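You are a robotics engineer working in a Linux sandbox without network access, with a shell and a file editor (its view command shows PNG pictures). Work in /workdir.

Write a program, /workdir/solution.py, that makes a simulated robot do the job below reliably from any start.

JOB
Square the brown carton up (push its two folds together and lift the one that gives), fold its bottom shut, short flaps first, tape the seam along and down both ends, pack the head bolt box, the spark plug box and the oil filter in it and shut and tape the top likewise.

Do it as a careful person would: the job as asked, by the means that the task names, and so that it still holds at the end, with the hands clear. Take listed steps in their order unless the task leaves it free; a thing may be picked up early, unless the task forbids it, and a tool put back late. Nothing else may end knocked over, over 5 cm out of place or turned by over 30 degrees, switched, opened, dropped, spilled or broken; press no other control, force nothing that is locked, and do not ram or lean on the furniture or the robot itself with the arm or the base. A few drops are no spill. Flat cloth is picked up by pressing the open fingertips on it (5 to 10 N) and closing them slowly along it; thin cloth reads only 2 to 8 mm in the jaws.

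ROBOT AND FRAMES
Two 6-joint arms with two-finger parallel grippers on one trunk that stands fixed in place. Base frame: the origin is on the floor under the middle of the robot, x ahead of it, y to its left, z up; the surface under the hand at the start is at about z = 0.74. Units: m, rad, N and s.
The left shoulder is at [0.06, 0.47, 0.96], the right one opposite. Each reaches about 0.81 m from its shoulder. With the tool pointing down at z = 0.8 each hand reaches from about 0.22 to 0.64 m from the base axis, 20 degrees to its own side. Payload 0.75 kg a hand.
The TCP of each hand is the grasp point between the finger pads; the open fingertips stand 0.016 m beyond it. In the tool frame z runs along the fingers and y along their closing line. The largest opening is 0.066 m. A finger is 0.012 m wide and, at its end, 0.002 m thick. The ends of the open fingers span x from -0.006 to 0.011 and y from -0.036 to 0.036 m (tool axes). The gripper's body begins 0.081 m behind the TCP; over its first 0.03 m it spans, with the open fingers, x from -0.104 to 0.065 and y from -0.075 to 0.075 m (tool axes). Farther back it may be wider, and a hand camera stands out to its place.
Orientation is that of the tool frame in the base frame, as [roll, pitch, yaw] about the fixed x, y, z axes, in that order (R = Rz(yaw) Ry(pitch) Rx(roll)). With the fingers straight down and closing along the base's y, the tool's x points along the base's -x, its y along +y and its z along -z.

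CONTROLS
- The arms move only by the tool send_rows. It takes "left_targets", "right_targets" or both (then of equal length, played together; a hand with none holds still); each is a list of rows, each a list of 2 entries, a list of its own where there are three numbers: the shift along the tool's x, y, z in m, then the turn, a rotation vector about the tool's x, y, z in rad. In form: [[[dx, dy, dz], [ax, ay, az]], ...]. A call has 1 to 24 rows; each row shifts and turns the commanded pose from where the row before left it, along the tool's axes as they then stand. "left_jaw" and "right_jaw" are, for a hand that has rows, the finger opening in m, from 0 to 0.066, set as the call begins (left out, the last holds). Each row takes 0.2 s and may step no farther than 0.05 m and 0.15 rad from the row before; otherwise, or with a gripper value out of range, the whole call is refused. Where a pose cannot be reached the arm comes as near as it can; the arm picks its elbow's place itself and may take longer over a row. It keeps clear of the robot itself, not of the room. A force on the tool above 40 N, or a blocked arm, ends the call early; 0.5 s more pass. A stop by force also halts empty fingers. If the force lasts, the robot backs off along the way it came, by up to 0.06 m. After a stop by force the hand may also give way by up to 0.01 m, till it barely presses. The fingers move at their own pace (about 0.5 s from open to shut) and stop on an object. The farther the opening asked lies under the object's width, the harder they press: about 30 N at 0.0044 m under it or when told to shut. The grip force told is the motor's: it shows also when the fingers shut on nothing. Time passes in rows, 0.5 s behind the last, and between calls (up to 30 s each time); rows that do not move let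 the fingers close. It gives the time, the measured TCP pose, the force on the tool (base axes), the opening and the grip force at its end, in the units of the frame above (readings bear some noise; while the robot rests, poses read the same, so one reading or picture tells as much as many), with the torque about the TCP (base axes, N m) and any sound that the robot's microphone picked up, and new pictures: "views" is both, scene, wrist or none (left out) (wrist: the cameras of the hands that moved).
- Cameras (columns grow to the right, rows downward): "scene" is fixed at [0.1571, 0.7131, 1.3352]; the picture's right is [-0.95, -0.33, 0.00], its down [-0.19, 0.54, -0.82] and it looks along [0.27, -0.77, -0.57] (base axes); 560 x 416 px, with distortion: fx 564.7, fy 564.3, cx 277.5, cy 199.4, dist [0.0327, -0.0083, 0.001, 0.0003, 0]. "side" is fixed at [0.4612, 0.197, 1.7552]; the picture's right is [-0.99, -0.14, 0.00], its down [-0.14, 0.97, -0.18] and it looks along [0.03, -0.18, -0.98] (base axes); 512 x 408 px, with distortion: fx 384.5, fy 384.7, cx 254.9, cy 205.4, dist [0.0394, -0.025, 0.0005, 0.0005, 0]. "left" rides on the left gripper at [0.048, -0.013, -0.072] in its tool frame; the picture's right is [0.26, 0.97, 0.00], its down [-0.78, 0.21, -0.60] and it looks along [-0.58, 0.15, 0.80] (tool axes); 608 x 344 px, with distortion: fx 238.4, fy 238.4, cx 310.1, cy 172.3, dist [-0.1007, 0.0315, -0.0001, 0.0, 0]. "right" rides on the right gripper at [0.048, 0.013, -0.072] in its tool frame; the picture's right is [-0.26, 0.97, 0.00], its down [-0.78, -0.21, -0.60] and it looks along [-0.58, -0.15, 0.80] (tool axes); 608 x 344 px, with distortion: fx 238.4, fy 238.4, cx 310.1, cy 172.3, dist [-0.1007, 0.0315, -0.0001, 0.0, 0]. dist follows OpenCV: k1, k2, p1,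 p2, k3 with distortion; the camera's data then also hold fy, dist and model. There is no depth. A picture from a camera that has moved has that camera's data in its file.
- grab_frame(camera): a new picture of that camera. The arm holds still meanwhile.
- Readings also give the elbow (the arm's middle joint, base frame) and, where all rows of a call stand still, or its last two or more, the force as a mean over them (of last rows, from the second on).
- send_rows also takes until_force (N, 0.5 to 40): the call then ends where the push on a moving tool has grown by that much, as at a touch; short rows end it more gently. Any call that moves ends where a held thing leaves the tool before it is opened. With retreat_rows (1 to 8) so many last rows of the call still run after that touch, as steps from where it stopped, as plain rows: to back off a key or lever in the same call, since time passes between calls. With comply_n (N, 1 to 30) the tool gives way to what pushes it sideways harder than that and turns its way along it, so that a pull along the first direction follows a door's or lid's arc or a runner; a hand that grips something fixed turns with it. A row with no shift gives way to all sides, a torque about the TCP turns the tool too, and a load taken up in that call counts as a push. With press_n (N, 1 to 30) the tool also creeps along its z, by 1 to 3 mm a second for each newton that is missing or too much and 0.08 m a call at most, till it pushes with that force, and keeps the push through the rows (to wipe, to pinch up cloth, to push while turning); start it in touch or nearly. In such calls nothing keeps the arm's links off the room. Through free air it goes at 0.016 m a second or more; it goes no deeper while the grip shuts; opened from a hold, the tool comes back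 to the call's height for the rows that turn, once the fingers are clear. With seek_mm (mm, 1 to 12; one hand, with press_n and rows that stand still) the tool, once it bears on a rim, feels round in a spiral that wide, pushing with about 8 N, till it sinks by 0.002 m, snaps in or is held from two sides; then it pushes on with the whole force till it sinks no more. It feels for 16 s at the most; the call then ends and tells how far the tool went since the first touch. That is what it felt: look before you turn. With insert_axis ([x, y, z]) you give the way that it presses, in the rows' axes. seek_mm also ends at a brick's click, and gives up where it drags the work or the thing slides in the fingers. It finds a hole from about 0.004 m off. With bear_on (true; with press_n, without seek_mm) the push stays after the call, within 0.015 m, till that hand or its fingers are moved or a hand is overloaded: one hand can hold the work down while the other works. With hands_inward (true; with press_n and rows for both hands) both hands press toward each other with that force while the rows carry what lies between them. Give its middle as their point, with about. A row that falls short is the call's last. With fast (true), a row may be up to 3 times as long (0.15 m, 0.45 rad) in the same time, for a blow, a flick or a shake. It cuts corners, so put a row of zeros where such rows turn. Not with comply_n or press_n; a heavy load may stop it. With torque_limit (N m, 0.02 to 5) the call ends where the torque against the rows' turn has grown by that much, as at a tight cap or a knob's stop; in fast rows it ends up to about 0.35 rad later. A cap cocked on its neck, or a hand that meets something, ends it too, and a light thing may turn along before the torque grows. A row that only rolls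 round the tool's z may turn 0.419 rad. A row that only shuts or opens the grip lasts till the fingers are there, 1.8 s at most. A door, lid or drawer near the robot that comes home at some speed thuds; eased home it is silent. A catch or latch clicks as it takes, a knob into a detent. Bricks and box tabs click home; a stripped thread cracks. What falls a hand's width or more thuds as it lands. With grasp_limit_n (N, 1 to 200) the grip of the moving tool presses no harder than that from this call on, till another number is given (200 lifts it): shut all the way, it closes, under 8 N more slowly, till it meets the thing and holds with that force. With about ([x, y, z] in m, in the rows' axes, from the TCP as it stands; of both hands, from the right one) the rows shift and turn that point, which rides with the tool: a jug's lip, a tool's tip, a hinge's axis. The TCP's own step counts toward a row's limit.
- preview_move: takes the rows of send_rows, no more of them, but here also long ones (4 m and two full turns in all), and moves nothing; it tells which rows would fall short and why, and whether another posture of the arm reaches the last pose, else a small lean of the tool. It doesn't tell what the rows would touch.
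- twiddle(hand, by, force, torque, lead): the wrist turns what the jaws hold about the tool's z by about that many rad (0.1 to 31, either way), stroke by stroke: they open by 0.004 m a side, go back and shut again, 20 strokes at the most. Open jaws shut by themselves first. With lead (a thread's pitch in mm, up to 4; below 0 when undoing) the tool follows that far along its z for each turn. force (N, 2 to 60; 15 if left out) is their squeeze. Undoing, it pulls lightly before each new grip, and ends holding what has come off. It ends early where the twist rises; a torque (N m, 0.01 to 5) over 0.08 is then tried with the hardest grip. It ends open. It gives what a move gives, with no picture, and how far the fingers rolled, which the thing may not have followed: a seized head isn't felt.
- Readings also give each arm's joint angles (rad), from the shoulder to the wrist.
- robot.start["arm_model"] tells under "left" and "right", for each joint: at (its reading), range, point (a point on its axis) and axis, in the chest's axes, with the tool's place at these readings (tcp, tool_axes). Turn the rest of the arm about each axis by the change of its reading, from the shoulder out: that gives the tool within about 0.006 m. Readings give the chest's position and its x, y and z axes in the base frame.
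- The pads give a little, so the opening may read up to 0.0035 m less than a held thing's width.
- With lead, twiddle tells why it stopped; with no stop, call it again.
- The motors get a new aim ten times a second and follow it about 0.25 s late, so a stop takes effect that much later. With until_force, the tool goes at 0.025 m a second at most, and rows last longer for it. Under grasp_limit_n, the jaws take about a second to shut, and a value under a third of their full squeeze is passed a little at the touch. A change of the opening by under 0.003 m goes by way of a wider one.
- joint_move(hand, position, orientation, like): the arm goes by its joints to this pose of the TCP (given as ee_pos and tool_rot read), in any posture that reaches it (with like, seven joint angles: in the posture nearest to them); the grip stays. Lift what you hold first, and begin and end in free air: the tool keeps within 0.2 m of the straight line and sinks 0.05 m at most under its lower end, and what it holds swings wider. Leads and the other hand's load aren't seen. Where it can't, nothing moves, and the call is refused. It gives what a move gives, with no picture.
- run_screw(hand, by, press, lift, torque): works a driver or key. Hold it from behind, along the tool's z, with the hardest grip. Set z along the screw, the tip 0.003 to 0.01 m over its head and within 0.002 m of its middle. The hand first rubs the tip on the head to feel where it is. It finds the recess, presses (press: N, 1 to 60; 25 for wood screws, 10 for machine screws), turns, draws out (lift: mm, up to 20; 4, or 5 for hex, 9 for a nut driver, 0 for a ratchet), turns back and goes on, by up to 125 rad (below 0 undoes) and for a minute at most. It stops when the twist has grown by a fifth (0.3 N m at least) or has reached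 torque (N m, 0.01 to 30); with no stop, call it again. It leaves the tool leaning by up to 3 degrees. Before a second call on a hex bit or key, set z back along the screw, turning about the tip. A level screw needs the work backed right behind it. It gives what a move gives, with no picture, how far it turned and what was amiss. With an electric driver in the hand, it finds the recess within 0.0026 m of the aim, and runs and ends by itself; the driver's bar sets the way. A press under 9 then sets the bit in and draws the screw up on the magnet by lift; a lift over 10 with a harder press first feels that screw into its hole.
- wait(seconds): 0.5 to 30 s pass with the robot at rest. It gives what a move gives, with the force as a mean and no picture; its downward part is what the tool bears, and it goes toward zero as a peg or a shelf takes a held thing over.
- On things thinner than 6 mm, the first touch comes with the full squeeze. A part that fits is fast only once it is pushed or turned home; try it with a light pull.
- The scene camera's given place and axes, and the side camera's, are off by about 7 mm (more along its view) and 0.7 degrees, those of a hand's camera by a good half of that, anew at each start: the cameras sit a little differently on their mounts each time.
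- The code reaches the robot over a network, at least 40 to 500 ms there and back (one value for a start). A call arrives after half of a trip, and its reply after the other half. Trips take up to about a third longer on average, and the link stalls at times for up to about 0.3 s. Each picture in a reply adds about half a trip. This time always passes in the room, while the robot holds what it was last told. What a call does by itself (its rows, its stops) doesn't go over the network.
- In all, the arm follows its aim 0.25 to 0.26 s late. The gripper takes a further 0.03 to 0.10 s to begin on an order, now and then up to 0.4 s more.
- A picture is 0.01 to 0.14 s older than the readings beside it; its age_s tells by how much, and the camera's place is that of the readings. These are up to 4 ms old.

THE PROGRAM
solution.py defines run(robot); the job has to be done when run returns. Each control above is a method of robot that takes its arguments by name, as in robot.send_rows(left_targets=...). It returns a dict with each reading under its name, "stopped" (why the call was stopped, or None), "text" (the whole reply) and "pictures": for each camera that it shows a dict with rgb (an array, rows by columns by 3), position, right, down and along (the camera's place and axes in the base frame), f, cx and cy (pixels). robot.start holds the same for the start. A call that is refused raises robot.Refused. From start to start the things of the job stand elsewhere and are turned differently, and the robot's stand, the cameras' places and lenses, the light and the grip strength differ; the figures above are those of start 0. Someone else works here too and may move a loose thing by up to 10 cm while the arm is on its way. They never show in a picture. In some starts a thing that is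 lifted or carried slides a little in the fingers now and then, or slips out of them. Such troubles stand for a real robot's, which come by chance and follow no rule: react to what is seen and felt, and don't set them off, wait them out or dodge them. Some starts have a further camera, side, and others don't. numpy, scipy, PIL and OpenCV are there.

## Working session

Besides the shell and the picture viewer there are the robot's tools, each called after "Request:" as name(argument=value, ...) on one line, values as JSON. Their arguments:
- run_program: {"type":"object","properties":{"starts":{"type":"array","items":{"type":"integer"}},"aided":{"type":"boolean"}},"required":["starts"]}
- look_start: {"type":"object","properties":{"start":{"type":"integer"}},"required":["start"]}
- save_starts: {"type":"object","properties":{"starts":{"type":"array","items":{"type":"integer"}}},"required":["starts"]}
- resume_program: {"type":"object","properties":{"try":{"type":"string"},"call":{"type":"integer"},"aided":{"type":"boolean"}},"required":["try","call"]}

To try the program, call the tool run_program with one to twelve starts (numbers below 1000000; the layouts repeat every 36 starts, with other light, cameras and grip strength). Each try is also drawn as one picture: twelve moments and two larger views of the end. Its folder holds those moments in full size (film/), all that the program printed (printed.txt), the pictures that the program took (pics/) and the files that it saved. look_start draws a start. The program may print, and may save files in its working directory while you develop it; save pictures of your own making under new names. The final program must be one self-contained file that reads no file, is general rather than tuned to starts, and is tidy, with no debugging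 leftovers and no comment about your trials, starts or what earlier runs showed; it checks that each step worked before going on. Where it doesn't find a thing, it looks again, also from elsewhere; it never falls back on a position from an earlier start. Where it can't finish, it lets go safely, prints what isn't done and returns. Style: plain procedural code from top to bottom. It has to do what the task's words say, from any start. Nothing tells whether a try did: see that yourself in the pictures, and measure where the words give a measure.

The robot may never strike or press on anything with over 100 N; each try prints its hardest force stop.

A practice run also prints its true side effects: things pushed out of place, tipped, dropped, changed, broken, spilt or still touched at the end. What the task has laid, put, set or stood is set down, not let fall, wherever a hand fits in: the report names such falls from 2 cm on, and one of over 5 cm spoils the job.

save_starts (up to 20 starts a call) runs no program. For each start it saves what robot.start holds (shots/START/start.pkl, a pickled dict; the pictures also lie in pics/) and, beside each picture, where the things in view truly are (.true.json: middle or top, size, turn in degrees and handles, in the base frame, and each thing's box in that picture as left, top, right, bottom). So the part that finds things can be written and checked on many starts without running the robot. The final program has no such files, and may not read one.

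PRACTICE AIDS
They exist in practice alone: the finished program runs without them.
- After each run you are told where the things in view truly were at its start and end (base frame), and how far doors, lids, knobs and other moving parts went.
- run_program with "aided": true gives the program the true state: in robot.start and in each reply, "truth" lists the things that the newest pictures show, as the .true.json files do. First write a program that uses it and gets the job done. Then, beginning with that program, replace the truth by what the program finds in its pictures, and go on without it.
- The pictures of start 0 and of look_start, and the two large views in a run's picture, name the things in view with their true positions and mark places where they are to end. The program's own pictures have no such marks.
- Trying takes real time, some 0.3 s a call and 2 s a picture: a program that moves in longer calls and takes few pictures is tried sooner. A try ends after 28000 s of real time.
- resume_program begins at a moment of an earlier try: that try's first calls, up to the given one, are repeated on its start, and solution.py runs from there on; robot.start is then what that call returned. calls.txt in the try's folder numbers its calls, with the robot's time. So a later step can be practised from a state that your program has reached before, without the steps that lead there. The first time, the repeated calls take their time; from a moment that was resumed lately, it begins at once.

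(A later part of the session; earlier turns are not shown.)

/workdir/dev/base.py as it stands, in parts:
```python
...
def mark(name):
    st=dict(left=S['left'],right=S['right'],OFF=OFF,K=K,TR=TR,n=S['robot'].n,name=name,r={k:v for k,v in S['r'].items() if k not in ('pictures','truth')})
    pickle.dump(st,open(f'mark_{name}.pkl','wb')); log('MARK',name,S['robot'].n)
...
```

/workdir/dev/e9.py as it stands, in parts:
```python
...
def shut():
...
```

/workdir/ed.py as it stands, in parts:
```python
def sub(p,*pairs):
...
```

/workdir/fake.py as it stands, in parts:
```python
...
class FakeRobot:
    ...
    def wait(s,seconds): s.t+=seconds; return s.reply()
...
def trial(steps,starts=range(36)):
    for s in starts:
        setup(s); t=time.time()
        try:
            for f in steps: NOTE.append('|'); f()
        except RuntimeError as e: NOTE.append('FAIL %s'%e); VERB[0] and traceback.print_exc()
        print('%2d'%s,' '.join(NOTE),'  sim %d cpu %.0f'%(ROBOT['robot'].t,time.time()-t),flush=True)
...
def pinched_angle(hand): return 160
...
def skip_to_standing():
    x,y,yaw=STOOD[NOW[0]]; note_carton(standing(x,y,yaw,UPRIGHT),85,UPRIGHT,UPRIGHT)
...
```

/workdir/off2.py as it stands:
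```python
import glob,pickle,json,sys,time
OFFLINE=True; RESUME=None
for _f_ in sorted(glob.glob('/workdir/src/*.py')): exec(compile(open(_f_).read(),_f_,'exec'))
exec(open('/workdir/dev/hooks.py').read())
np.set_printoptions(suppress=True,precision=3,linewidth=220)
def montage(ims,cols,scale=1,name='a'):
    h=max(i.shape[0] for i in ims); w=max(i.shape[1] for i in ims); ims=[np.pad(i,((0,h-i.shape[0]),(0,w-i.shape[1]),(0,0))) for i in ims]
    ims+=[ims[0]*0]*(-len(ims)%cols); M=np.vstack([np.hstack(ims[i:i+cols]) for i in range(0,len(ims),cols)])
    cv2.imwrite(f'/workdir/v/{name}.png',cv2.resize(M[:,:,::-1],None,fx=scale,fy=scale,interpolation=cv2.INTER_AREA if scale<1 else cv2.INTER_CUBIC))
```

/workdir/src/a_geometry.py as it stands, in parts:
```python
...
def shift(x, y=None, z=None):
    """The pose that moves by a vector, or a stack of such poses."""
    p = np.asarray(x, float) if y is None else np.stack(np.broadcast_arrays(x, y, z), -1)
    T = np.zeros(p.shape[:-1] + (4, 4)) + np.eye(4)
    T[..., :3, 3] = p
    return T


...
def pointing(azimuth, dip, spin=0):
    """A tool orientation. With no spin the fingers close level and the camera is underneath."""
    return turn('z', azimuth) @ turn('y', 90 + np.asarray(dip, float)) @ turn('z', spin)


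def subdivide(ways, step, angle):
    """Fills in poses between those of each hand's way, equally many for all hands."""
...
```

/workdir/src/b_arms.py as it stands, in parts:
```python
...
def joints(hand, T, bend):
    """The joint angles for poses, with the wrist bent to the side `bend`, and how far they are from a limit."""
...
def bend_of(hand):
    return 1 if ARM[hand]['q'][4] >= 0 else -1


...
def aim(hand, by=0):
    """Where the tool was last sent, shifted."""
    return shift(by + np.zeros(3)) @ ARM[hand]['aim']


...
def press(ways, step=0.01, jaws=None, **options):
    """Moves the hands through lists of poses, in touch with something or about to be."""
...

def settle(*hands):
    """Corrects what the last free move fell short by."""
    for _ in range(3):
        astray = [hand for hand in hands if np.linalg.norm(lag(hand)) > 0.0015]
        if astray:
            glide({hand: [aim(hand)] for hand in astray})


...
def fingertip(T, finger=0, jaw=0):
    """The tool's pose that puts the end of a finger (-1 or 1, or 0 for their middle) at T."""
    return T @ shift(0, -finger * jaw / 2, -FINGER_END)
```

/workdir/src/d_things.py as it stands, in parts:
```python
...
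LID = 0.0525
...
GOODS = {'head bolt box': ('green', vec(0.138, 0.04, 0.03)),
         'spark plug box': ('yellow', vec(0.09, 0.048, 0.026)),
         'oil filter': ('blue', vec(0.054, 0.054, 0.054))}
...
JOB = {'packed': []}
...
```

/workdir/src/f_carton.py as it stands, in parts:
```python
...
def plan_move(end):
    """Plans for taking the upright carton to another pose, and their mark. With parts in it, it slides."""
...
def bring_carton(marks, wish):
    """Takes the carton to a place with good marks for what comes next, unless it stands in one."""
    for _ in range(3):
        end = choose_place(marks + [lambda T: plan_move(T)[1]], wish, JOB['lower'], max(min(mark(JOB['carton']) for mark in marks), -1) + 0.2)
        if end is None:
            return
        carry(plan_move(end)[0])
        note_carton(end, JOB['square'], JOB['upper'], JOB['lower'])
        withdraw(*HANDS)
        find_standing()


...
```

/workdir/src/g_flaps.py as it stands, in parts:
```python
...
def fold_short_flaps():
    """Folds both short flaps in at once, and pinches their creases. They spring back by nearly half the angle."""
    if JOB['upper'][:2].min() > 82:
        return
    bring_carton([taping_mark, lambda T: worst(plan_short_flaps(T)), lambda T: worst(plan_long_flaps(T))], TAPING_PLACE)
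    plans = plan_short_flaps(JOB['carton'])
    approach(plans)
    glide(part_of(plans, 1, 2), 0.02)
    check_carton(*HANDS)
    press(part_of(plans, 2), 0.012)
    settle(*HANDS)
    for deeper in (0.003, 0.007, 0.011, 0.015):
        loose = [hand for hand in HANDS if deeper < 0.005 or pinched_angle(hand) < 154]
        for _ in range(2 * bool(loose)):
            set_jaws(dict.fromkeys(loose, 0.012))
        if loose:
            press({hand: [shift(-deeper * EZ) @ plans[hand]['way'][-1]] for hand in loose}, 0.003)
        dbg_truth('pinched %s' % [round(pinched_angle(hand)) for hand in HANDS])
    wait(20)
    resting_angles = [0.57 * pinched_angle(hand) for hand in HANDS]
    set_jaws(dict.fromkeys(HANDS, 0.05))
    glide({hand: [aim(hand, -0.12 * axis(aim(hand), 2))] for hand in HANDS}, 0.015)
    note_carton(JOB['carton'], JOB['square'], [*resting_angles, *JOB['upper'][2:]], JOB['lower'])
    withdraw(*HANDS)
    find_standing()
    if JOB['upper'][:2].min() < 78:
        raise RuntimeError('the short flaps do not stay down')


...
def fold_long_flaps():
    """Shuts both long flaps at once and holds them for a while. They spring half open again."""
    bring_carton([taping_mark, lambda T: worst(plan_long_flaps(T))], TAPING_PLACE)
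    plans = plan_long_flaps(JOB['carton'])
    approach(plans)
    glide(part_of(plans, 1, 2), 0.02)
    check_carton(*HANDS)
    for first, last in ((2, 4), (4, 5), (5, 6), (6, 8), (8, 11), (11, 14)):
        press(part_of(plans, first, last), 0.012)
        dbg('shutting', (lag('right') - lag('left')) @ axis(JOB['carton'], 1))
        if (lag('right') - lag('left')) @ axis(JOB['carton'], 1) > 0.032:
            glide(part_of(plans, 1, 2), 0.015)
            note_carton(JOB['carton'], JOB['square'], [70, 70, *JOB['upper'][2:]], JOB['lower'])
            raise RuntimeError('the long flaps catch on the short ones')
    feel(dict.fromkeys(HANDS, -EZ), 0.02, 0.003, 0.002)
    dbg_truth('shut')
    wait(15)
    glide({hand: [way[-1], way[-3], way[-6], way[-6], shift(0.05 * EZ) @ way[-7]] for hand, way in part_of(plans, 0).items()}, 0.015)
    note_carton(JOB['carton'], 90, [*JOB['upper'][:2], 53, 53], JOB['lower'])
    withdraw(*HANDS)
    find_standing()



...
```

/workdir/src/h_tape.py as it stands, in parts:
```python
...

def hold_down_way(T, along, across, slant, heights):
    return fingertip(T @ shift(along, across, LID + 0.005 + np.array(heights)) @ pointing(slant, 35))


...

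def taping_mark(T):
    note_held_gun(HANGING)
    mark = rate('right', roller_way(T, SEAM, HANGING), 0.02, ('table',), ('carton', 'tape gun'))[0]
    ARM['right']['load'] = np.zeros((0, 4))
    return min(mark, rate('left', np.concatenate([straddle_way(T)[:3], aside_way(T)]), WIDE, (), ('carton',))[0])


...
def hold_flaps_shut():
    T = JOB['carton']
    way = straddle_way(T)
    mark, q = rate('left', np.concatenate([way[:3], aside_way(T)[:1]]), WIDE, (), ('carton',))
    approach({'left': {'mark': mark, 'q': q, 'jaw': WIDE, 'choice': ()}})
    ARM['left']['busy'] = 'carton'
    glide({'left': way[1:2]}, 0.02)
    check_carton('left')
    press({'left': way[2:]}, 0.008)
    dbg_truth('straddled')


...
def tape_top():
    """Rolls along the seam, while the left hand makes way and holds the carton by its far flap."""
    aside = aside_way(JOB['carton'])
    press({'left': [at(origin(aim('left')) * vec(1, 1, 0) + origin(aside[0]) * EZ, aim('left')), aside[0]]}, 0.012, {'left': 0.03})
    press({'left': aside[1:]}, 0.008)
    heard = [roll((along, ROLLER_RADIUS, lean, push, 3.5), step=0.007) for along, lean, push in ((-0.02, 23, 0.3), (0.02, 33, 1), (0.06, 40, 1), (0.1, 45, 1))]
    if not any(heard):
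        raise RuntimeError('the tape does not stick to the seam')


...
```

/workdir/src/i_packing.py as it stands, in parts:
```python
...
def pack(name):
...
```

```bash
cd /workdir && cat src/i_packing.py; cat fake.py; cat ff.sh tl.sh lg.sh
```

```text
# ---------------------------------------------------------------- packing
#
# Only the right hand reaches down into the carton, so the left hand first brings within its reach what lies beyond.

# Where each part goes on the carton's floor (x, y, yaw), clear of the short flaps' sweep, and how far the hand leans there.
BERTHS = {'head bolt box': (0.044, 0, 90, -16), 'spark plug box': (-0.029, -0.041, 0, -18), 'oil filter': (-0.012, 0.03, 90, 0)}
PACKING_PLACE = vec(0.41, -0.21, -90)


def grip_on(name, turned, pitch=0):
    """The tool's pose in a part's frame, with the fingers across its width."""
    return fingertip(shift(0, 0, GOODS[name][1][2] * (0.35 if name == 'oil filter' else 0.25)) @ pointing(turned, 90 - pitch))


def jaw_for(name):
    return min(GOODS[name][1][1] + 0.015, WIDE)


def carrying_way(start, end, way_round, height):
    """Down to the tool's pose `start`, up, across while turning about the upright, and down to `end`."""
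    turning = (heading(axis(end, 1)) - heading(axis(start, 1))) % 360 - 360 * way_round
    places = np.linspace(origin(start), origin(end), 7) * vec(1, 1, 0) + height * EZ
    across = at(places, turn('z', np.linspace(0, turning, 7)) @ np.array([start] * 4 + [turn('z', -turning) @ end] * 3))
    return np.concatenate([shift(0, 0, vec(0.09, 0.045, 0, 0.02)) @ start, across, [end]])


def berth(name, T):
    x, y, yaw, lean = BERTHS[name]
    return T @ shift(x, y, 2 * CARD - LID + GOODS[name][1][1] / 2 * abs(sin(lean))) @ turn('z', yaw) @ turn('x', lean)


def turns_for(name):
    return range(0, 360, 45 if name == 'oil filter' else 180)


def plan_packing(name, place, T):
    """The right hand's plan for taking a part from a place into the carton at T."""
    def way_of(turned, facing, way_round):
        over_the_rim = T[2, 3] + LID + FLAP + 0.02 + grip_on(name, 0)[2, 3]
        return carrying_way(resting(name, *place) @ grip_on(name, turned), berth(name, T) @ grip_on(name, facing), way_round, over_the_rim)

    options = [(0.55, *choice) for choice in product(turns_for(name), (0, 180), (0, 1))]
    return best('right', way_of, options, jaw_for(name), ('table', 'board', 'carton'), (name,))


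def plan_bringing(name, place):
    """The left hand's plan for taking a part to another place on the table."""
    def way_of(turned, pitch, way_round):
        start, end = [T @ grip_on(name, turned, pitch) for T in (JOB[name], resting(name, *place))]
        return carrying_way(start, end, way_round, max(start[2, 3], end[2, 3]) + 0.09)

    options = [(abs(pitch) / 200, turned, pitch, way_round) for turned in turns_for(name) for pitch in (0, 20, -20, 38, -38) for way_round in (0, 1)]
    return best('left', way_of, options, jaw_for(name), ('table', 'board'), (name,))


def handover_places(name, T):
    """Free and level places for a part beside the carton at T that the right hand can reach, the handiest first."""
    places = np.array(list(product(np.arange(JOB['near edge'] + 0.035, 0.46, 0.02), T[1, 3] + np.arange(0.165, 0.32, 0.015), range(0, 180, 30))))
    places = places[np.linalg.norm(places[:, :2] - SHOULDER['right'][:2], axis=1) < 0.565]
    feet = apply(lying(*places.T), np.array(list(product(np.linspace(-1, 1, 5), (-1, 1), (0,)))) * GOODS[name][1] / 2)
    from_board = distance(feet, [(board, half + EZ) for board, half in OBSTACLES['board']])
    others = [box for other in OBSTACLES if other not in (name, 'table', 'board') for box in OBSTACLES[other]]
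    free = distance(feet + 0.015 * EZ, others).min(1)
    costs = np.linalg.norm(places[:, :2] - vec(0.32, 0), axis=1) / 4 - np.minimum(free, 0.08)
    usable = ((from_board.min(1) > 0.006) | (from_board.max(1) < -0.012)) & (free > 0.025) & (feet[..., 0].min(1) > JOB['near edge'] - 0.015)
    return places[usable][np.argsort(costs[usable])]


def plan_handing_over(name, T):
    """A mark for getting a part into the carton at T, and the place to which it first has to be brought, if any."""
    top, chosen = plan_packing(name, place_of(JOB[name]), T)['mark'] + 0.15, None
    for tried, place in enumerate(handover_places(name, T)[:50]):
        if top > 0.4 - tried / 80:
            break
        mark = plan_packing(name, place, T)['mark']
        mark = min(mark, plan_bringing(name, place)['mark'] + 0.2) if mark > top else mark
        if mark > top:
            top, chosen = mark, place
    return top, chosen


def packing_mark(T):
    """How well the right hand can take the parts into the carton if it stands at T."""
    standing_now = OBSTACLES['carton']
    OBSTACLES['carton'] = carton_boxes(T, JOB['square'], JOB['upper'], JOB['lower'])
    mark = 1
    for name in GOODS:
        if name not in JOB['packed'] and mark > 0:
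            places = [place_of(JOB[name]), *handover_places(name, T)[:2]]
            mark = min(mark, 0.5 + max(plan_packing(name, place, T)['mark'] for place in places))
    OBSTACLES['carton'] = standing_now
    return mark


def set_down(hand, pose):
    """Lowers a part toward the tool's pose, lets go of it once it is felt to rest on something, and lifts the hand."""
    above = aim(hand)
    name, width = ARM[hand]['busy'], opening(hand)
    glide({hand: [shift(0.085 * EZ) @ pose]}, 0.015)
    settle(hand)
    press({hand: [shift(0.012 * EZ) @ pose]}, 0.008)
    if opening(hand) < width - 0.01 or width < 0.01:
        raise RuntimeError('the %s has slipped out of the fingers' % name)
    met = feel({hand: -EZ}, 0.03, 0.003, 0.002)
    dbg_part(name, hand, 'down %s' % [round(1000 * (T[2, 3] - pose[2, 3])) for T in met.values()])
    set_jaws({hand: min(width + 0.012, WIDE)})
    ARM[hand].update(busy=None, load=np.zeros((0, 4)))
    glide({hand: [shift(0.03 * EZ) @ pose, above]}, 0.012)
    dbg_part(name, hand, 'left')


def take_part_back(hand):
    way = JOB['carrying way']
    nearest = 4 + np.linalg.norm(origin(way[4:11]) - origin(aim(hand)), axis=1).argmin()
    glide({hand: [aim(hand, (way[4] - aim(hand))[2, 3] * EZ), *way[nearest:3:-1]]}, 0.015)
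    set_down(hand, way[2])


def move_part(name, hand, plan):
    way = JOB['carrying way'] = plan['way']
    approach({hand: plan})
    glide({hand: way[1:2]}, 0.02)
    settle(hand)
    check_thing(name, hand)
    glide({hand: way[2:3]}, 0.01)
    settle(hand)
    set_jaws({hand: 0})
    wait(0.5)
    dbg_part(name, hand, 'gripped')
    if abs(opening(hand) + 0.002 - GOODS[name][1][1]) > 0.006:
        raise RuntimeError('the %s is not in the fingers' % name)
    del OBSTACLES[name]
    ARM[hand].update(busy=name, load=np.array([[0, 0, 0.008, 0.02]]))
    glide({hand: way[3:11]}, 0.02)
    settle(hand)
    dbg_part(name, hand, 'carried')
    set_down(hand, way[11])


def pack(name):
    for _ in range(4):
        find_thing(name, 'right' if JOB[name][1, 3] < 0.06 else 'left')
        mark, place = plan_handing_over(name, JOB['carton'])
        dbg('handing', mark, place)
        if mark < -0.1:
            bring_carton([packing_mark], PACKING_PLACE)
        elif place is None:
            move_part(name, 'right', plan_packing(name, place_of(JOB[name]), JOB['carton']))
            JOB['packed'].append(name)
            dbg_mark(name[:2] + 'in')
            return
        else:
            move_part(name, 'left', plan_bringing(name, place))
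            note_thing(name, resting(name, *place))
            park('left')
            dbg_mark(name[:2] + 'over')
    raise RuntimeError('the %s cannot be brought within reach' % name)


def make_ready_for_packing():
    spread_long_flaps()
    bring_carton([packing_mark], PACKING_PLACE)
exec(open('/workdir/off2.py').read())
LAY=pickle.load(open('/workdir/layouts.pkl','rb'))
VERB=[False]; NOTE=[]
def dbg(*a):
    if a and a[0]=='approach': NOTE.append('/'.join('%.1f'%m for m,_ in a[1].values()))
    if a and a[0]=='drag': NOTE.append('drag>%s'%(None if a[3] is None else '%.2f,%.2f,%d'%tuple(a[3])))
    if VERB[0]: print(*[_f(x) for x in a])
def dbg_reply(paths):
    c,r=spheres('left',ARM['left']['q'][None],ARM['left']['jaw']); d=(distance_to_arm(c,'right')-r).min()
    if d<0.005: NOTE.append('ARMS%d'%(d*1000))
def dbg_truth(*a,**k): pass
def command_for(hand,q,drag): return forward(hand,q)[0]
class FakeRobot:
    def __init__(s):
        s.q={h:joints(h,shift(0.33,0.42*SIDE[h],1.06)@pointing(0,80),1)[0] for h in HANDS}; s.jaw={h:WIDE for h in HANDS}; s.t=0; s.n=0; s.start=s.reply()
    def reply(s):
        r=dict(stopped=None,text='\nheard: rip snap\n',clock=s.t); s.n+=1
        for h in HANDS:
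            T=forward(h,s.q[h])[0]; r.update({h+'_joint angles':np.insert(s.q[h],2,0),h+'_ee_pos':origin(T),h+'_tool_rot':Rotation.from_matrix(T[:3,:3]).as_euler('xyz'),h+'_finger_gap':s.jaw[h],h+'_ft_force':np.zeros(3)})
        return r
    def send_rows(s,**k):
        for h in HANDS:
            if h+'_targets' in k: s.q[h]=ARM[h]['q'].copy(); n=len(k[h+'_targets'])
            if h+'_jaw' in k: s.jaw[h]=k[h+'_jaw']
        s.t+=0.2*n+0.8; return s.reply()
    def joint_move(s,**k): s.t+=2; return s.reply()
    def wait(s,seconds): s.t+=seconds; return s.reply()
def feel(directions,farthest,*a,**k):
    press({h:[aim(h,0.006*d)] for h,d in directions.items()}); return {h:aim(h) for h in directions}
def lag(hand): return 0.004*axis(aim(hand),2)*vec(1,1,0)/max(np.linalg.norm(axis(aim(hand),2)[:2]),0.1)
def settle(*h): pass
def take(name): ROBOT['robot'].t+=2; return dict(name=name,q=ARM[name]['q'] if name in HANDS else None,mount=shift(0.048,0,-0.072))
def eye(view): return forward(view['name'],view['q'])[0]@view['mount']
def roller_place(): return apply(inverse(JOB['carton']) @ where('right') @ gun_in_hand(JOB['held']), ROLLER) * vec(-1, 0, 1) - LID * EZ
def find_carton(shape_of,guesses,spread):
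    views=[]
    for hand in HANDS:
        if not ARM[hand]['busy']: views.append(look(hand,origin(JOB['carton'])+0.02*EZ,0.33,views,steep=0.15))
    return np.array(guesses[0],float)
def break_open(plans,along): return feel_table(plans,{'left':0,'right':0.008})
def check_carton(*c): pass
def find_thing(name,hand,views=()):
    return [look(hand,origin(JOB[name]),0.27)]
LEAF={s:place_of(lying(x,y,w)@shift(-0.1065,0,0)) for s,(x,y,w) in {34:(0.694,-0.026,-15),26:(0.702,-0.167,-7),8:(0.749,-0.194,12),3:(0.761,-0.162,-7),25:(0.761,-0.117,-4),14:(0.751,-0.272,-1)}.items()}
BASE=dict(OBSTACLES)
def setup(s):
    L=LAY[s]; JOB.clear(); JOB['packed']=[]; OBSTACLES.clear(); OBSTACLES.update(BASE); NOTE.clear()
    for h in HANDS: ARM[h].update(load=np.zeros((0,4)),busy=None)
    start_arms(FakeRobot()); note_tube([*L['carton'],2])
    note_leaflet(lying(*LEAF.get(s,(0.66,-0.15,0))),0.44)
    b=lying(*L['spark plug box']); OBSTACLES['board']=[(b@shift(0,0,0),BOARD*vec(0.5,0.53,1))]
    for n in list(GOODS)+['tape gun']: note_thing(n,resting(n,*L[n]))
    JOB['near edge']=min(block(T, half)[:, 0].min() for name in ('carton', 'board', 'tape gun') for T, half in OBSTACLES[name])
def trial(steps,starts=range(36)):
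    for s in starts:
        setup(s); t=time.time()
        try:
            for f in steps: NOTE.append('|'); f()
        except RuntimeError as e: NOTE.append('FAIL %s'%e); VERB[0] and traceback.print_exc()
        print('%2d'%s,' '.join(NOTE),'  sim %d cpu %.0f'%(ROBOT['robot'].t,time.time()-t),flush=True)
def dbg_gun(*a): pass
_dbg0=dbg
def dbg(*a):
    if a and a[0]=='place' and a[1] is not None: NOTE.append('@%.2f,%.2f,%d m%.1f n%d'%(*a[1],a[2],a[3]))
    if a and a[0]=='handing' and a[2] is not None: NOTE.append('>%.2f,%.2f,%d'%tuple(a[2]))
    if a and a[0]=='lowering': NOTE.append('low%.1f,%d,%.2f'%(a[1],*a[2][:2]))
    _dbg0(*a)
_open=opening
WIDTH=[0.0216]
def opening(hand): return _open(hand) if _open(hand)>0 else WIDTH[0]
def check_thing(name,hand): WIDTH[0]=0.0216 if name=='tape gun' else GOODS[name][1][1]-0.002; return np.eye(4)
def dbg_part(*a): pass
def measure_held_gun(*a): return True
def tape_is_on(): return True
def pinched_angle(hand): return 160
def at_taping_place(upper=SHUT,lower=UPRIGHT):
    x=max(0.39,JOB['near edge']+0.04); note_carton(standing(x,-0.15-(x-0.39),-42,lower),90,upper,lower)
def skip_to_standing():
    x,y,yaw=STOOD[NOW[0]]; note_carton(standing(x,y,yaw,UPRIGHT),85,UPRIGHT,UPRIGHT)
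NOW=[0]; _setup=setup
def setup(s): NOW[0]=s; _setup(s)
STOOD={int(l.split()[0]):eval(l.split('|')[-1].split()[0]) for l in open('/workdir/stood.txt')}
def why(hand,way,jaw,touching=(),moving=()):
    way=subdivide({hand:list(way)+[way[-1]]},0.04,0.2)[hand]; out=[]
    for b in (1,-1):
        q,m=joints(hand,way,b); k=m.argmin(); j=np.abs(np.diff(q,axis=0)).max()
        rs={n:room(hand,q,jaw,touching,tuple(o for o in list(OBSTACLES)+[OTHER[hand]] if o!=n)).min() for n in OBSTACLES if n not in moving}; n=min(rs,key=rs.get)
        out.append('b%d m%.2f@%d/%d q%s jump%.1f %s%.0f'%(b,m[k],k,len(q),np.degrees(q[k]).round().astype(int),j,n,rs[n]*1000))
    print(hand,' | '.join(out))
def dbg_mark(*a): pass
def load(path):
    st=pickle.load(open(path,'rb')); r=FakeRobot()
    for k in STATE: globals()[k].clear(); globals()[k].update(st[k])
    for h in HANDS: ARM[h]['offset']=np.zeros(6); r.q[h]=ARM[h]['q']; r.jaw[h]=ARM[h]['jaw']
    r.start=r.reply(); start_arms(r)
#!/bin/bash
cd /workdir; export OMP_NUM_THREADS=1; (timeout ${2:-560} python3 $1 0 > v/f0.txt 2>&1 & timeout ${2:-560} python3 $1 1 > v/f1.txt 2>&1; wait); sort -n v/f0.txt v/f1.txt
#!/bin/bash
# compact tape log of the newest (or given) run
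d=$(ls -d /workdir/runs/$1* | tail -1); echo $d
python3 - $d <<'P'
import sys,re
tag='';heard='';F=''
for l in open(sys.argv[1]+'/log.txt'):
    l=l.rstrip()
    if l.startswith('  .'):
        m=re.search(r'heard: ([a-z, ]*)',l); heard+=(m.group(1).replace('rip','r').replace(', ','') if m else ''); F=' '.join(re.findall(r'[lr](?= \[)|F\[[^]]*\]|g[\d.]+',l)); F=re.sub(r' +',' ',F)
        if 'stopped' in l: print(l[-120:])
    elif l.startswith('## '):
        m=re.match(r'## (\[.*?\]|\S+) \((.*?)\) (\S+) .*',l); tag=re.sub(r' +',' ',m.group(1)).replace('. ',' ') if m else l[:30]; c=(m.group(2)[:-6]+' '+m.group(3)+' '+' '.join(re.findall(r'[bf][BT]=\d\d+',l))) if m else ''
        if not tag.startswith('['): print(tag,c)
    elif 'gun in tool' in l:
        m=re.search(r'roller true (\[.*?\]) model (\[.*?\]) lean (\S+) model (\S+)',l); f=lambda s:re.sub(r' +',' ',s.replace('.',''))
        if m: print('%-26s true %-15s model %-15s lean %s/%s %-4s %s | %s'%(tag,f(m.group(1)),f(m.group(2)),m.group(3),m.group(4),heard,F,c)); heard=''
    elif not l.startswith(('  File','    ','Traceback')): print(l[:170])
P
#!/bin/bash
# lg.sh run [from-pattern] : short logs
for d in /workdir/runs/$1*; do echo "== $(basename $d)"; awk -v p="${2:-.}" '$0~p{f=1} f' $d/log.txt | grep -v -E '^  \.[0-9]+ t.*g[0-9.]+$|^  File|^    |^Traceback|^calibrated|^THING' | sed 's/ (the readings are.*//' | cut -c1-${W:-150}; done
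```

```bash
cd /workdir && cat > /tmp/e1.py <<'E'
exec(open('/workdir/ed.py').read())
sub('h',
(('def hold_down_way(', 'def taping_mark('), '''def hold_down_way(T, along, across, slant, dip, heights):
    return fingertip(T @ shift(along, across, LID + 0.005 + np.array(heights)) @ pointing(slant, dip))


def straddle_way(T):
    """The open fingertips press both long flaps shut."""
    return hold_down_way(T, -0.03, 0, -15, 45, (0.09, 0.055, 0.002, -0.04))


def aside_way(T):
    """The fingertips hold the carton by the edge of its far flap, out of the gun's way."""
    return hold_down_way(T, 0, 0.066, -43, 35, (0.02, -0.05))


'''),
("    press({'left': way[2:]}, 0.008)\n", "    bear_down('left', way[2:])\n"),
("    press({'left': aside[1:]}, 0.008)\n", "    bear_down('left', aside[1:])\n"))
sub('b', ("def settle(*hands):", '''def bear_down(hand, way):
    """Presses along a way, as far as the joints' ranges allow."""
    way = subdivide({hand: [aim(hand), *way]}, 0.008, 0.05)[hand]
    margins = joints(hand, way, bend_of(hand))[1]
    press({hand: way[1:max(np.argmax(np.r_[margins, 0] < 0.035), 2)]})


def settle(*hands):'''))
sub('g', ("    wait(15)\n", "    wait(28)\n"), ("pinched_angle(hand) < 154]", "pinched_angle(hand) < (146 if JOB['packed'] else 154)]"))
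sub('f', ("marks + [lambda T: plan_move(T)[1]], wish, JOB['lower'], max(min(mark(JOB['carton']) for mark in marks), -1) + 0.2)",
          "marks + [lambda T: plan_move(T)[1] + 0.15], wish, JOB['lower'], max(min(mark(JOB['carton']) for mark in marks), -1) + 0.12)"))
E
python3 /tmp/e1.py; cat ed.py; cat mk2.py; cat off2.py; cat f5.py; cat f4.py
```

```text
def sub(p,*pairs):
    p='/workdir/'+(p if '/' in p or p.endswith('.py') else __import__('glob').glob('/workdir/src/%s_*.py'%p)[0][9:])
    s=open(p).read()
    for a,b in pairs:
        if isinstance(a,tuple):
            i=s.index(a[0]); j=s.index(a[1],i+1) if a[1] else len(s); s=s[:i]+b+s[j:]
        else:
            assert s.count(a)==1,(p,a,s.count(a))
            s=s.replace(a,b)
    open(p,'w').write(s)
#!/usr/bin/env python3
# mk2.py [dev files...] [@run:mark] | final
import sys,base64,pickle,glob,re
out=''.join(open(f).read() for f in sorted(glob.glob('/workdir/src/*.py')));res='RESUME=[]\n'
if sys.argv[1:]==['final']:
    out=''.join(l for l in out.splitlines(True) if not l.strip().startswith('dbg')); assert 'dbg' not in out
    out=out.rstrip('\n')+'\n'
else:
    out+=open('/workdir/dev/hooks.py').read()
    for a in sys.argv[1:]:
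        if a.startswith('@'):
            run,m=a[1:].split(':'); d=sorted(glob.glob(f'/workdir/runs/{run}*'))[-1]; b=open(f'{d}/mark_{m}.pkl','rb').read()
            res+='RESUME.append(%r)\n'%base64.b64encode(b).decode(); print('resume',d.split('/')[-1],pickle.loads(b)['n'])
        else: out+=open(f'/workdir/dev/{a}.py').read()
    out+=res
open('/workdir/solution.py','w').write(out); compile(out,'s','exec')
import glob,pickle,json,sys,time
OFFLINE=True; RESUME=None
for _f_ in sorted(glob.glob('/workdir/src/*.py')): exec(compile(open(_f_).read(),_f_,'exec'))
exec(open('/workdir/dev/hooks.py').read())
np.set_printoptions(suppress=True,precision=3,linewidth=220)
def montage(ims,cols,scale=1,name='a'):
    h=max(i.shape[0] for i in ims); w=max(i.shape[1] for i in ims); ims=[np.pad(i,((0,h-i.shape[0]),(0,w-i.shape[1]),(0,0))) for i in ims]
    ims+=[ims[0]*0]*(-len(ims)%cols); M=np.vstack([np.hstack(ims[i:i+cols]) for i in range(0,len(ims),cols)])
    cv2.imwrite(f'/workdir/v/{name}.png',cv2.resize(M[:,:,::-1],None,fx=scale,fy=scale,interpolation=cv2.INTER_AREA if scale<1 else cv2.INTER_CUBIC))
exec(open('/workdir/fake.py').read())
setup(0); note_held_gun(HANGING)
T=standing(0.39,-0.15,-42,SHUT); note_carton(T,90,vec(90,90,45,45),SHUT)
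def gap(L,st,jaw):
    ARM['right'].update(q=joints('right',roller_way(T,[st],HANGING)[0],1)[0],jaw=0.02)
    c,r=spheres('left',joints('left',L,1)[0][None],jaw); return round((distance_to_arm(c,'right')-r).min()*1000)
for along,slant,dip in [(-0.03,-35,35),(-0.03,-15,45),(-0.045,-15,45),(-0.045,-15,52),(-0.06,-15,52)]:
    L=fingertip(T@shift(along,0,LID+0.005)@pointing(slant,dip)); print(along,slant,dip,[gap(L,(a,0.0125,l,0,0),WIDE) for a,l in ((-0.095,0),(-0.075,5),(-0.06,10))])
L=fingertip(T@shift(0,0.066,LID+0.005)@pointing(-43,35)); print([gap(L,(a,0.0125,l,0,0),0.03) for a,l in ((-0.06,10),(-0.02,23),(0.02,33),(0.06,40),(0.1,45),(0.14,58))])
exec(open('/workdir/fake.py').read())
def packall():
    for n in GOODS: NOTE.append(n[:1]); pack(n)
trial([lambda:at_taping_place(),turn_over,make_ready_for_packing,packall,fold_short_flaps,fold_long_flaps],[s for s in range(int(sys.argv[1]),36,2) if s not in(23,26,12,21)])
```

```bash
cd /workdir && cat > f6.py <<'E'
exec(open('/workdir/fake.py').read())
def packall():
    for n in GOODS: NOTE.append(n[:1]); pack(n)
def stood(): JOB.pop('tube',None); skip_to_standing()
starts=[int(a) for a in sys.argv[2:]] or range(36)
trial([square_up,stand_up,shut_and_tape,turn_over,make_ready_for_packing,packall,shut_and_tape],list(starts)[int(sys.argv[1])::2])
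E
export OMP_NUM_THREADS=1; (timeout 400 python3 f6.py 0 0 1 2 3 > v/f0.txt 2>&1 & timeout 400 python3 f6.py 1 0 1 2 3 > v/f1.txt 2>&1; wait); cat v/f0.txt v/f1.txt
```

```text
 0 | 0.8/0.7 | 0.6/1.0 | @0.39,-0.17,-42 m0.8 n11 0.7/0.7 1.0/1.0 1.0/1.0 1.0 1.0 low0.8,-12,0.00 | @0.35,-0.07,-74 m0.5 n58 0.5/0.6 | 1.0/1.0 @0.39,-0.19,-98 m0.7 n28 0.9/0.7 | h >0.32,0.02,0 0.5 0.5 s >0.30,0.04,0 -0.0 0.2 o >0.30,0.04,120 1.0 0.3 | @0.41,-0.17,-42 m0.4 n74 0.5/0.3 1.0/1.0 0.9/1.0 1.0 0.8 low1.0,-15,0.00   sim 1112 cpu 21
 2 | drag>0.38,-0.06,-102 1.0/1.0 0.7/0.8 | 0.9/1.0 | @0.39,-0.17,-42 m0.8 n11 0.7/0.7 1.0/1.0 1.0/1.0 0.5 1.0 low0.3,12,0.00 | @0.35,-0.07,-74 m0.5 n58 0.5/0.6 | 1.0/1.0 @0.39,-0.19,-98 m0.7 n28 0.9/1.0 | h >0.31,0.02,30 0.6 0.5 s >0.31,0.04,0 -0.0 0.2 o >0.29,0.04,120 1.0 0.4 | @0.41,-0.17,-42 m0.4 n74 0.5/0.3 1.0/1.0 0.9/1.0 1.0 0.8 low0.3,12,0.00   sim 1130 cpu 23
 1 | drag>0.39,-0.06,-94 1.0/0.7 0.8/1.0 | 0.9/1.0 | @0.39,-0.17,-42 m0.8 n11 0.7/0.7 1.0/1.0 1.0/1.0 1.0 1.0 low0.8,-15,0.00 | @0.35,-0.07,-74 m0.5 n58 0.5/0.6 | 1.0/1.0 @0.39,-0.19,-98 m0.7 n28 0.9/0.8 | h >0.32,0.02,0 0.6 0.5 s >0.30,0.04,0 -0.0 0.2 o >0.30,0.04,120 1.0 0.4 | @0.41,-0.17,-42 m0.4 n74 0.5/0.3 1.0/1.0 0.9/1.0 1.0 0.8 low0.8,-15,0.00   sim 1135 cpu 19
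 3 | 0.7/1.0 | 0.8/1.0 | @0.39,-0.17,-42 m0.8 n11 0.7/0.7 1.0/1.0 1.0/1.0 0.4 1.0 low0.5,-15,0.04 | @0.35,-0.07,-74 m0.5 n58 0.5/0.6 | 1.0/1.0 @0.43,-0.21,-82 m0.7 n28 1.0/0.8 | h >0.33,0.00,30 0.1 0.5 s >0.33,0.00,0 -0.0 0.2 o >0.33,0.00,0 1.0 0.4 | @0.41,-0.17,-42 m0.4 n74 0.5/0.3 1.0/1.0 0.9/1.0 1.0 0.8 low0.4,12,0.04   sim 1096 cpu 16
```

```bash
cd /workdir && ./mk2.py && export OMP_NUM_THREADS=1 && (nohup nice -n 19 sh -c 'python3 f6.py 0 > v/g0.txt 2>&1; python3 f6.py 1 > v/g1.txt 2>&1' >/dev/null 2>&1 &)
```

```text
(no output)
```

Request:
run_program(starts=[1,2,3], aided=true)

```text
start 1: the program ran to its end; ended at 924 s after 445 calls; force stops 0; side effects: none; picture: runs/076_start1/film.png
truly, at the start (base frame, m): brown carton middle [0.418, -0.064, 0.742], turned -68.0 degrees; head bolt box middle [0.539, 0.242, 0.763], turned 174.0 degrees; brown carton inside top [0.377, -0.081, 0.818], turned -68.0 degrees; spark plug box middle [0.547, 0.321, 0.761], turned 174.0 degrees; oil filter middle [0.555, 0.4, 0.775], turned 174.0 degrees; brown carton left bottom flap middle [0.326, -0.064, 0.748], turned to 0.0 degrees (shut 90.0, open 0.0); brown carton left wall middle [0.405, -0.032, 0.748], turned to 2.0 degrees (shut 90.0, open 0.0); brown carton front bottom flap middle [0.336, -0.098, 0.742], turned to 0.0 degrees (shut 90.0, open 0.0); brown carton left top flap middle [0.483, 0.0, 0.748], turned to 0.0 degrees (shut 90.0, open 0.0); brown carton front top flap middle [0.5, -0.031, 0.742], turned to 0.0 degrees (shut 90.0, open 0.0); brown carton back bottom flap middle [0.393, -0.237, 0.751], turned to 0.0 degrees (shut 90.0, open 0.0); brown carton back wall middle [0.475, -0.203, 0.751], turned to 178.0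 degrees (shut 90.0, open 0.0); brown carton back top flap middle [0.557, -0.169, 0.751], turned to 0.0 degrees (shut 90.0, open 0.0); order board middle [0.547, 0.326, 0.749], turned 174.0 degrees
truly, at the end (base frame, m): brown carton middle [0.369, -0.247, 0.866], turned -37.0 degrees; head bolt box middle [0.539, 0.242, 0.763], turned 174.0 degrees; brown carton inside top [0.415, -0.186, 0.911], turned -37.0 degrees; spark plug box middle [0.547, 0.321, 0.761], turned 174.0 degrees; oil filter middle [0.555, 0.4, 0.775], turned 174.0 degrees; brown carton front bottom flap middle [0.392, -0.216, 0.917], turned to 90.5 degrees (shut 90.0, open 0.0); brown carton right bottom flap middle [0.475, -0.231, 0.908], turned to 98.5 degrees (shut 90.0, open 0.0); brown carton left bottom flap middle [0.357, -0.142, 0.91], turned to 95.6 degrees (shut 90.0, open 0.0); red tape gun middle [0.431, -0.452, 0.769], turned -18.0 degrees; brown carton back bottom flap middle [0.441, -0.156, 0.917], turned to 90.7 degrees (shut 90.0, open 0.0); brown carton front top flap middle [0.369, -0.246, 0.778], turned to 0.7 degrees (shut 90.0, open 0.0); brown carton left wall middle [0.328, -0.118, 0.866], turned to 89.0 degrees (shut 90.0, open 0.0); brown carton right top flap middle [0.505, -0.254, 0.782], turned to -0.0 degrees (shut 90.0, open 0.0); brown carton back wall middle [0.464, -0.126, 0.866], turned to 91.0 degrees (shut 90.0, open 0.0); order board middle [0.547, 0.326, 0.749], turned 174.0 degrees; brown carton left top flap middle [0.328, -0.118, 0.782], turned to -0.0 degrees (shut 90.0, open 0.0)
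truly, parts that move: brown carton left bottom flap turns from 90 (shut) to 0 (open) degrees: 0 at the start, 0 to 162.1 on the way, 95.6 at the end; brown carton left wall turns from 90 (shut) to 0 (open) degrees: 2 at the start, 2 to 135 on the way, 89 at the end; brown carton front bottom flap turns from 90 (shut) to 0 (open) degrees: 0 at the start, 0 to 90.7 on the way, 90.5 at the end; brown carton left top flap turns from 90 (shut) to 0 (open) degrees: 0 at the start, 0 to 0 on the way, -0 at the end; brown carton front top flap turns from 90 (shut) to 0 (open) degrees: 0 at the start, -2.1 to 4 on the way, 0.7 at the end; brown carton back bottom flap turns from 90 (shut) to 0 (open) degrees: 0 at the start, 0 to 90.8 on the way, 90.7 at the end; brown carton back wall turns from 90 (shut) to 0 (open) degrees: 178 at the start, 45 to 178 on the way, 91 at the end; brown carton back top flap turns from 90 (shut) to 0 (open) degrees: 0 at the start, -1.6 to 2.8 on the way, 1 at the end
Trouble: it is out of reach or hemmed in
Trouble: it is out of reach or hemmed in
Trouble: it is out of reach or hemmed in
Trouble: it is out of reach or hemmed in
Trouble: it is out of reach or hemmed in
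Not done: turn it over, open its top, pack the head bolt box, pack the spark plug box, pack the oil filter, shut and tape its top

start 2: the program ran to its end; ended at 869 s after 494 calls; force stops 6, the hardest at 49 N; side effects: none; picture: runs/076_start2/film.png
truly, at the start (base frame, m): brown carton middle [0.407, -0.069, 0.742], turned -89.0 degrees; head bolt box middle [0.355, 0.182, 0.763], turned 138.0 degrees; brown carton inside top [0.363, -0.069, 0.818], turned -89.0 degrees; spark plug box middle [0.408, 0.241, 0.761], turned 138.0 degrees; oil filter middle [0.461, 0.299, 0.775], turned 138.0 degrees; brown carton left bottom flap middle [0.322, -0.035, 0.748], turned to 0.0 degrees (shut 90.0, open 0.0); brown carton front bottom flap middle [0.318, -0.07, 0.742], turned to 0.0 degrees (shut 90.0, open 0.0); order board middle [0.412, 0.245, 0.749], turned 138.0 degrees; brown carton left wall middle [0.407, -0.034, 0.748], turned to 2.0 degrees (shut 90.0, open 0.0); brown carton back bottom flap middle [0.32, -0.22, 0.751], turned to 0.0 degrees (shut 90.0, open 0.0); brown carton back wall middle [0.409, -0.219, 0.751], turned to 178.0 degrees (shut 90.0, open 0.0); brown carton right bottom flap middle [0.324, -0.255, 0.744], turned to -0.0 degrees (shut 90.0, open 0.0); brown carton left top flap middle [0.492, -0.033, 0.748], turned to 0.0 degrees (shut 90.0, open 0.0); brown carton front top flap middle [0.496, -0.068, 0.742], turned to 0.0 degrees (shut 90.0, open 0.0); brown carton right wall middle [0.409, -0.254, 0.744], turned to 2.0 degrees (shut 90.0, open 0.0); brown carton back top flap middle [0.498, -0.218, 0.751], turned to 0.0 degrees (shut 90.0, open 0.0)
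truly, at the end (base frame, m): brown carton middle [0.299, -0.112, 0.866], turned -72.0 degrees; head bolt box middle [0.355, 0.182, 0.763], turned 138.0 degrees; brown carton inside top [0.372, -0.088, 0.911], turned -72.0 degrees; spark plug box middle [0.408, 0.241, 0.761], turned 138.0 degrees; oil filter middle [0.461, 0.299, 0.775], turned 138.0 degrees; brown carton right wall middle [0.407, -0.197, 0.866], turned to 87.5 degrees (shut 90.0, open 0.0); brown carton right bottom flap middle [0.397, -0.161, 0.912], turned to 91.9 degrees (shut 90.0, open 0.0); red tape gun middle [0.436, -0.461, 0.769], turned 16.0 degrees; brown carton front bottom flap middle [0.335, -0.1, 0.917], turned to 90.3 degrees (shut 90.0, open 0.0); order board middle [0.412, 0.245, 0.749], turned 138.0 degrees; brown carton right top flap middle [0.407, -0.197, 0.782], turned to 1.4 degrees (shut 90.0, open 0.0); brown carton back bottom flap middle [0.411, -0.082, 0.917], turned to 90.2 degrees (shut 90.0, open 0.0); brown carton back wall middle [0.447, -0.071, 0.866], turned to 92.5 degrees (shut 90.0, open 0.0); brown carton front top flap middle [0.298, -0.112, 0.778], turned to -1.2 degrees (shut 90.0, open 0.0); brown carton left bottom flap middle [0.349, -0.021, 0.912], turned to 91.4 degrees (shut 90.0, open 0.0); brown carton left wall middle [0.339, 0.015, 0.866], turned to 87.5 degrees (shut 90.0, open 0.0)
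truly, parts that move: brown carton left bottom flap turns from 90 (shut) to 0 (open) degrees: 0 at the start, 0 to 156.5 on the way, 91.4 at the end; brown carton front bottom flap turns from 90 (shut) to 0 (open) degrees: 0 at the start, 0 to 90.4 on the way, 90.3 at the end; brown carton left wall turns from 90 (shut) to 0 (open) degrees: 2 at the start, 2 to 135 on the way, 87.5 at the end; brown carton back bottom flap turns from 90 (shut) to 0 (open) degrees: 0 at the start, 0 to 90.4 on the way, 90.2 at the end; brown carton back wall turns from 90 (shut) to 0 (open) degrees: 178 at the start, 45 to 178 on the way, 92.5 at the end; brown carton right bottom flap turns from 90 (shut) to 0 (open) degrees: -0 at the start, -0 to 156.3 on the way, 91.9 at the end; brown carton left top flap turns from 90 (shut) to 0 (open) degrees: 0 at the start, 0 to 15 on the way, 2.6 at the end; brown carton front top flap turns from 90 (shut) to 0 (open) degrees: 0 at the start, -3.2 to 5.1 on the way, -1.2 at the end
Trouble: a move was cut short: stopped in row 2 (left hand): the force on the tool passed its limit at 40 N (the readings are from after the stop); the commanded pose is now the measured one
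Trouble: a move was cut short: stopped in row 3 (right hand): the force on the tool passed its limit at 44 N (the readings are from after the stop); the commanded pose is now the measured one
Trouble: a move was cut short: stopped in row 3 (right hand): the force on the tool passed its limit at 46 N (the readings are from after the stop); the commanded pose is now the measured one
Trouble: a move was cut short: stopped in row 3 (right hand): the force on the tool passed its limit at 42 N (the readings are from after the stop); the commanded pose is now the measured one
Trouble: a move was cut short: stopped in row 2 (right hand): the force on the tool passed its limit at 45 N (the readings are from after the stop); the commanded pose is now the measured one
Trouble: a move was cut short: stopped in row 2 (right hand): the force on the tool passed its limit at 49 N (the readings are from after the stop); the commanded pose is now the measured one
Not done: open its top, pack the head bolt box, pack the spark plug box, pack the oil filter, shut and tape its top

start 3: the program ran to its end; ended at 314 s after 163 calls; force stops 1, the hardest at 40 N; side effects: none; picture: runs/076_start3/film.png
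truly, at the start (base frame, m): brown carton middle [0.384, -0.124, 0.742], turned -86.0 degrees; head bolt box middle [0.62, 0.177, 0.763], turned -93.0 degrees; brown carton inside top [0.34, -0.127, 0.818], turned -86.0 degrees; spark plug box middle [0.54, 0.18, 0.761], turned -93.0 degrees; oil filter middle [0.461, 0.184, 0.775], turned -93.0 degrees; brown carton back wall middle [0.395, -0.274, 0.751], turned to 178.0 degrees (shut 90.0, open 0.0); brown carton back top flap middle [0.483, -0.268, 0.751], turned to 0.0 degrees (shut 90.0, open 0.0); brown carton back bottom flap middle [0.306, -0.28, 0.751], turned to 0.0 degrees (shut 90.0, open 0.0); brown carton left wall middle [0.382, -0.089, 0.748], turned to 2.0 degrees (shut 90.0, open 0.0); brown carton front top flap middle [0.473, -0.118, 0.742], turned to 0.0 degrees (shut 90.0, open 0.0); brown carton front bottom flap middle [0.296, -0.13, 0.742], turned to 0.0 degrees (shut 90.0, open 0.0); brown carton left top flap middle [0.467, -0.083, 0.748], turned to 0.0 degrees (shut 90.0, open 0.0); brown carton left bottom flap middle [0.297, -0.095, 0.748], turned to 0.0 degrees (shut 90.0, open 0.0); red tape gun middle [0.512, -0.472, 0.769], turned -2.0 degrees; order board middle [0.535, 0.18, 0.749], turned -93.0 degrees; leaflet middle [0.759, -0.163, 0.873], turned -97.0 degrees
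truly, at the end (base frame, m): brown carton middle [0.43, -0.091, 0.742], turned -113.0 degrees; head bolt box middle [0.62, 0.177, 0.763], turned -93.0 degrees; brown carton inside top [0.389, -0.074, 0.818], turned -113.0 degrees; spark plug box middle [0.544, 0.181, 0.761], turned -91.0 degrees; oil filter middle [0.466, 0.192, 0.775], turned -73.0 degrees; brown carton right wall middle [0.388, -0.191, 0.819], turned to 92.4 degrees (shut 90.0, open 0.0); brown carton right top flap middle [0.466, -0.224, 0.819], turned to 0.0 degrees (shut 90.0, open 0.0); brown carton right bottom flap middle [0.309, -0.158, 0.819], turned to 0.1 degrees (shut 90.0, open 0.0); red tape gun middle [0.512, -0.472, 0.769], turned -2.0 degrees; brown carton back wall middle [0.433, -0.085, 0.895], turned to 87.6 degrees (shut 90.0, open 0.0); brown carton back top flap middle [0.514, -0.12, 0.895], turned to 0.0 degrees (shut 90.0, open 0.0); brown carton back bottom flap middle [0.351, -0.051, 0.895], turned to 0.0 degrees (shut 90.0, open 0.0)
truly, parts that move: brown carton back wall turns from 90 (shut) to 0 (open) degrees: 178 at the start, 45 to 178 on the way, 87.6 at the end; brown carton back top flap turns from 90 (shut) to 0 (open) degrees: 0 at the start, 0 to 0 on the way, 0 at the end; brown carton back bottom flap turns from 90 (shut) to 0 (open) degrees: 0 at the start, 0 to 0 on the way, 0 at the end; brown carton left wall turns from 90 (shut) to 0 (open) degrees: 2 at the start, 2 to 135 on the way, 92.4 at the end; brown carton front top flap turns from 90 (shut) to 0 (open) degrees: 0 at the start, 0 to 0 on the way, 0 at the end; brown carton front bottom flap turns from 90 (shut) to 0 (open) degrees: 0 at the start, 0 to 0.5 on the way, 0.4 at the end; brown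 carton left top flap turns from 90 (shut) to 0 (open) degrees: 0 at the start, 0 to 0.1 on the way, 0.1 at the end; brown carton left bottom flap turns from 90 (shut) to 0 (open) degrees: 0 at the start, 0 to 0.1 on the way, 0.1 at the end
Trouble: a move was cut short: stopped in row 7 (left hand): the force on the tool passed its limit at 40 N (the readings are from after the stop); the commanded pose is now the measured one
Trouble: it is out of reach or hemmed in
Trouble: it is out of reach or hemmed in
Trouble: it is out of reach or hemmed in
Trouble: it is out of reach or hemmed in
Trouble: it is out of reach or hemmed in
Not done: stand it up, shut and tape its bottom, turn it over, open its top, pack the head bolt box, pack the spark plug box, pack the oil filter, shut and tape its top
```

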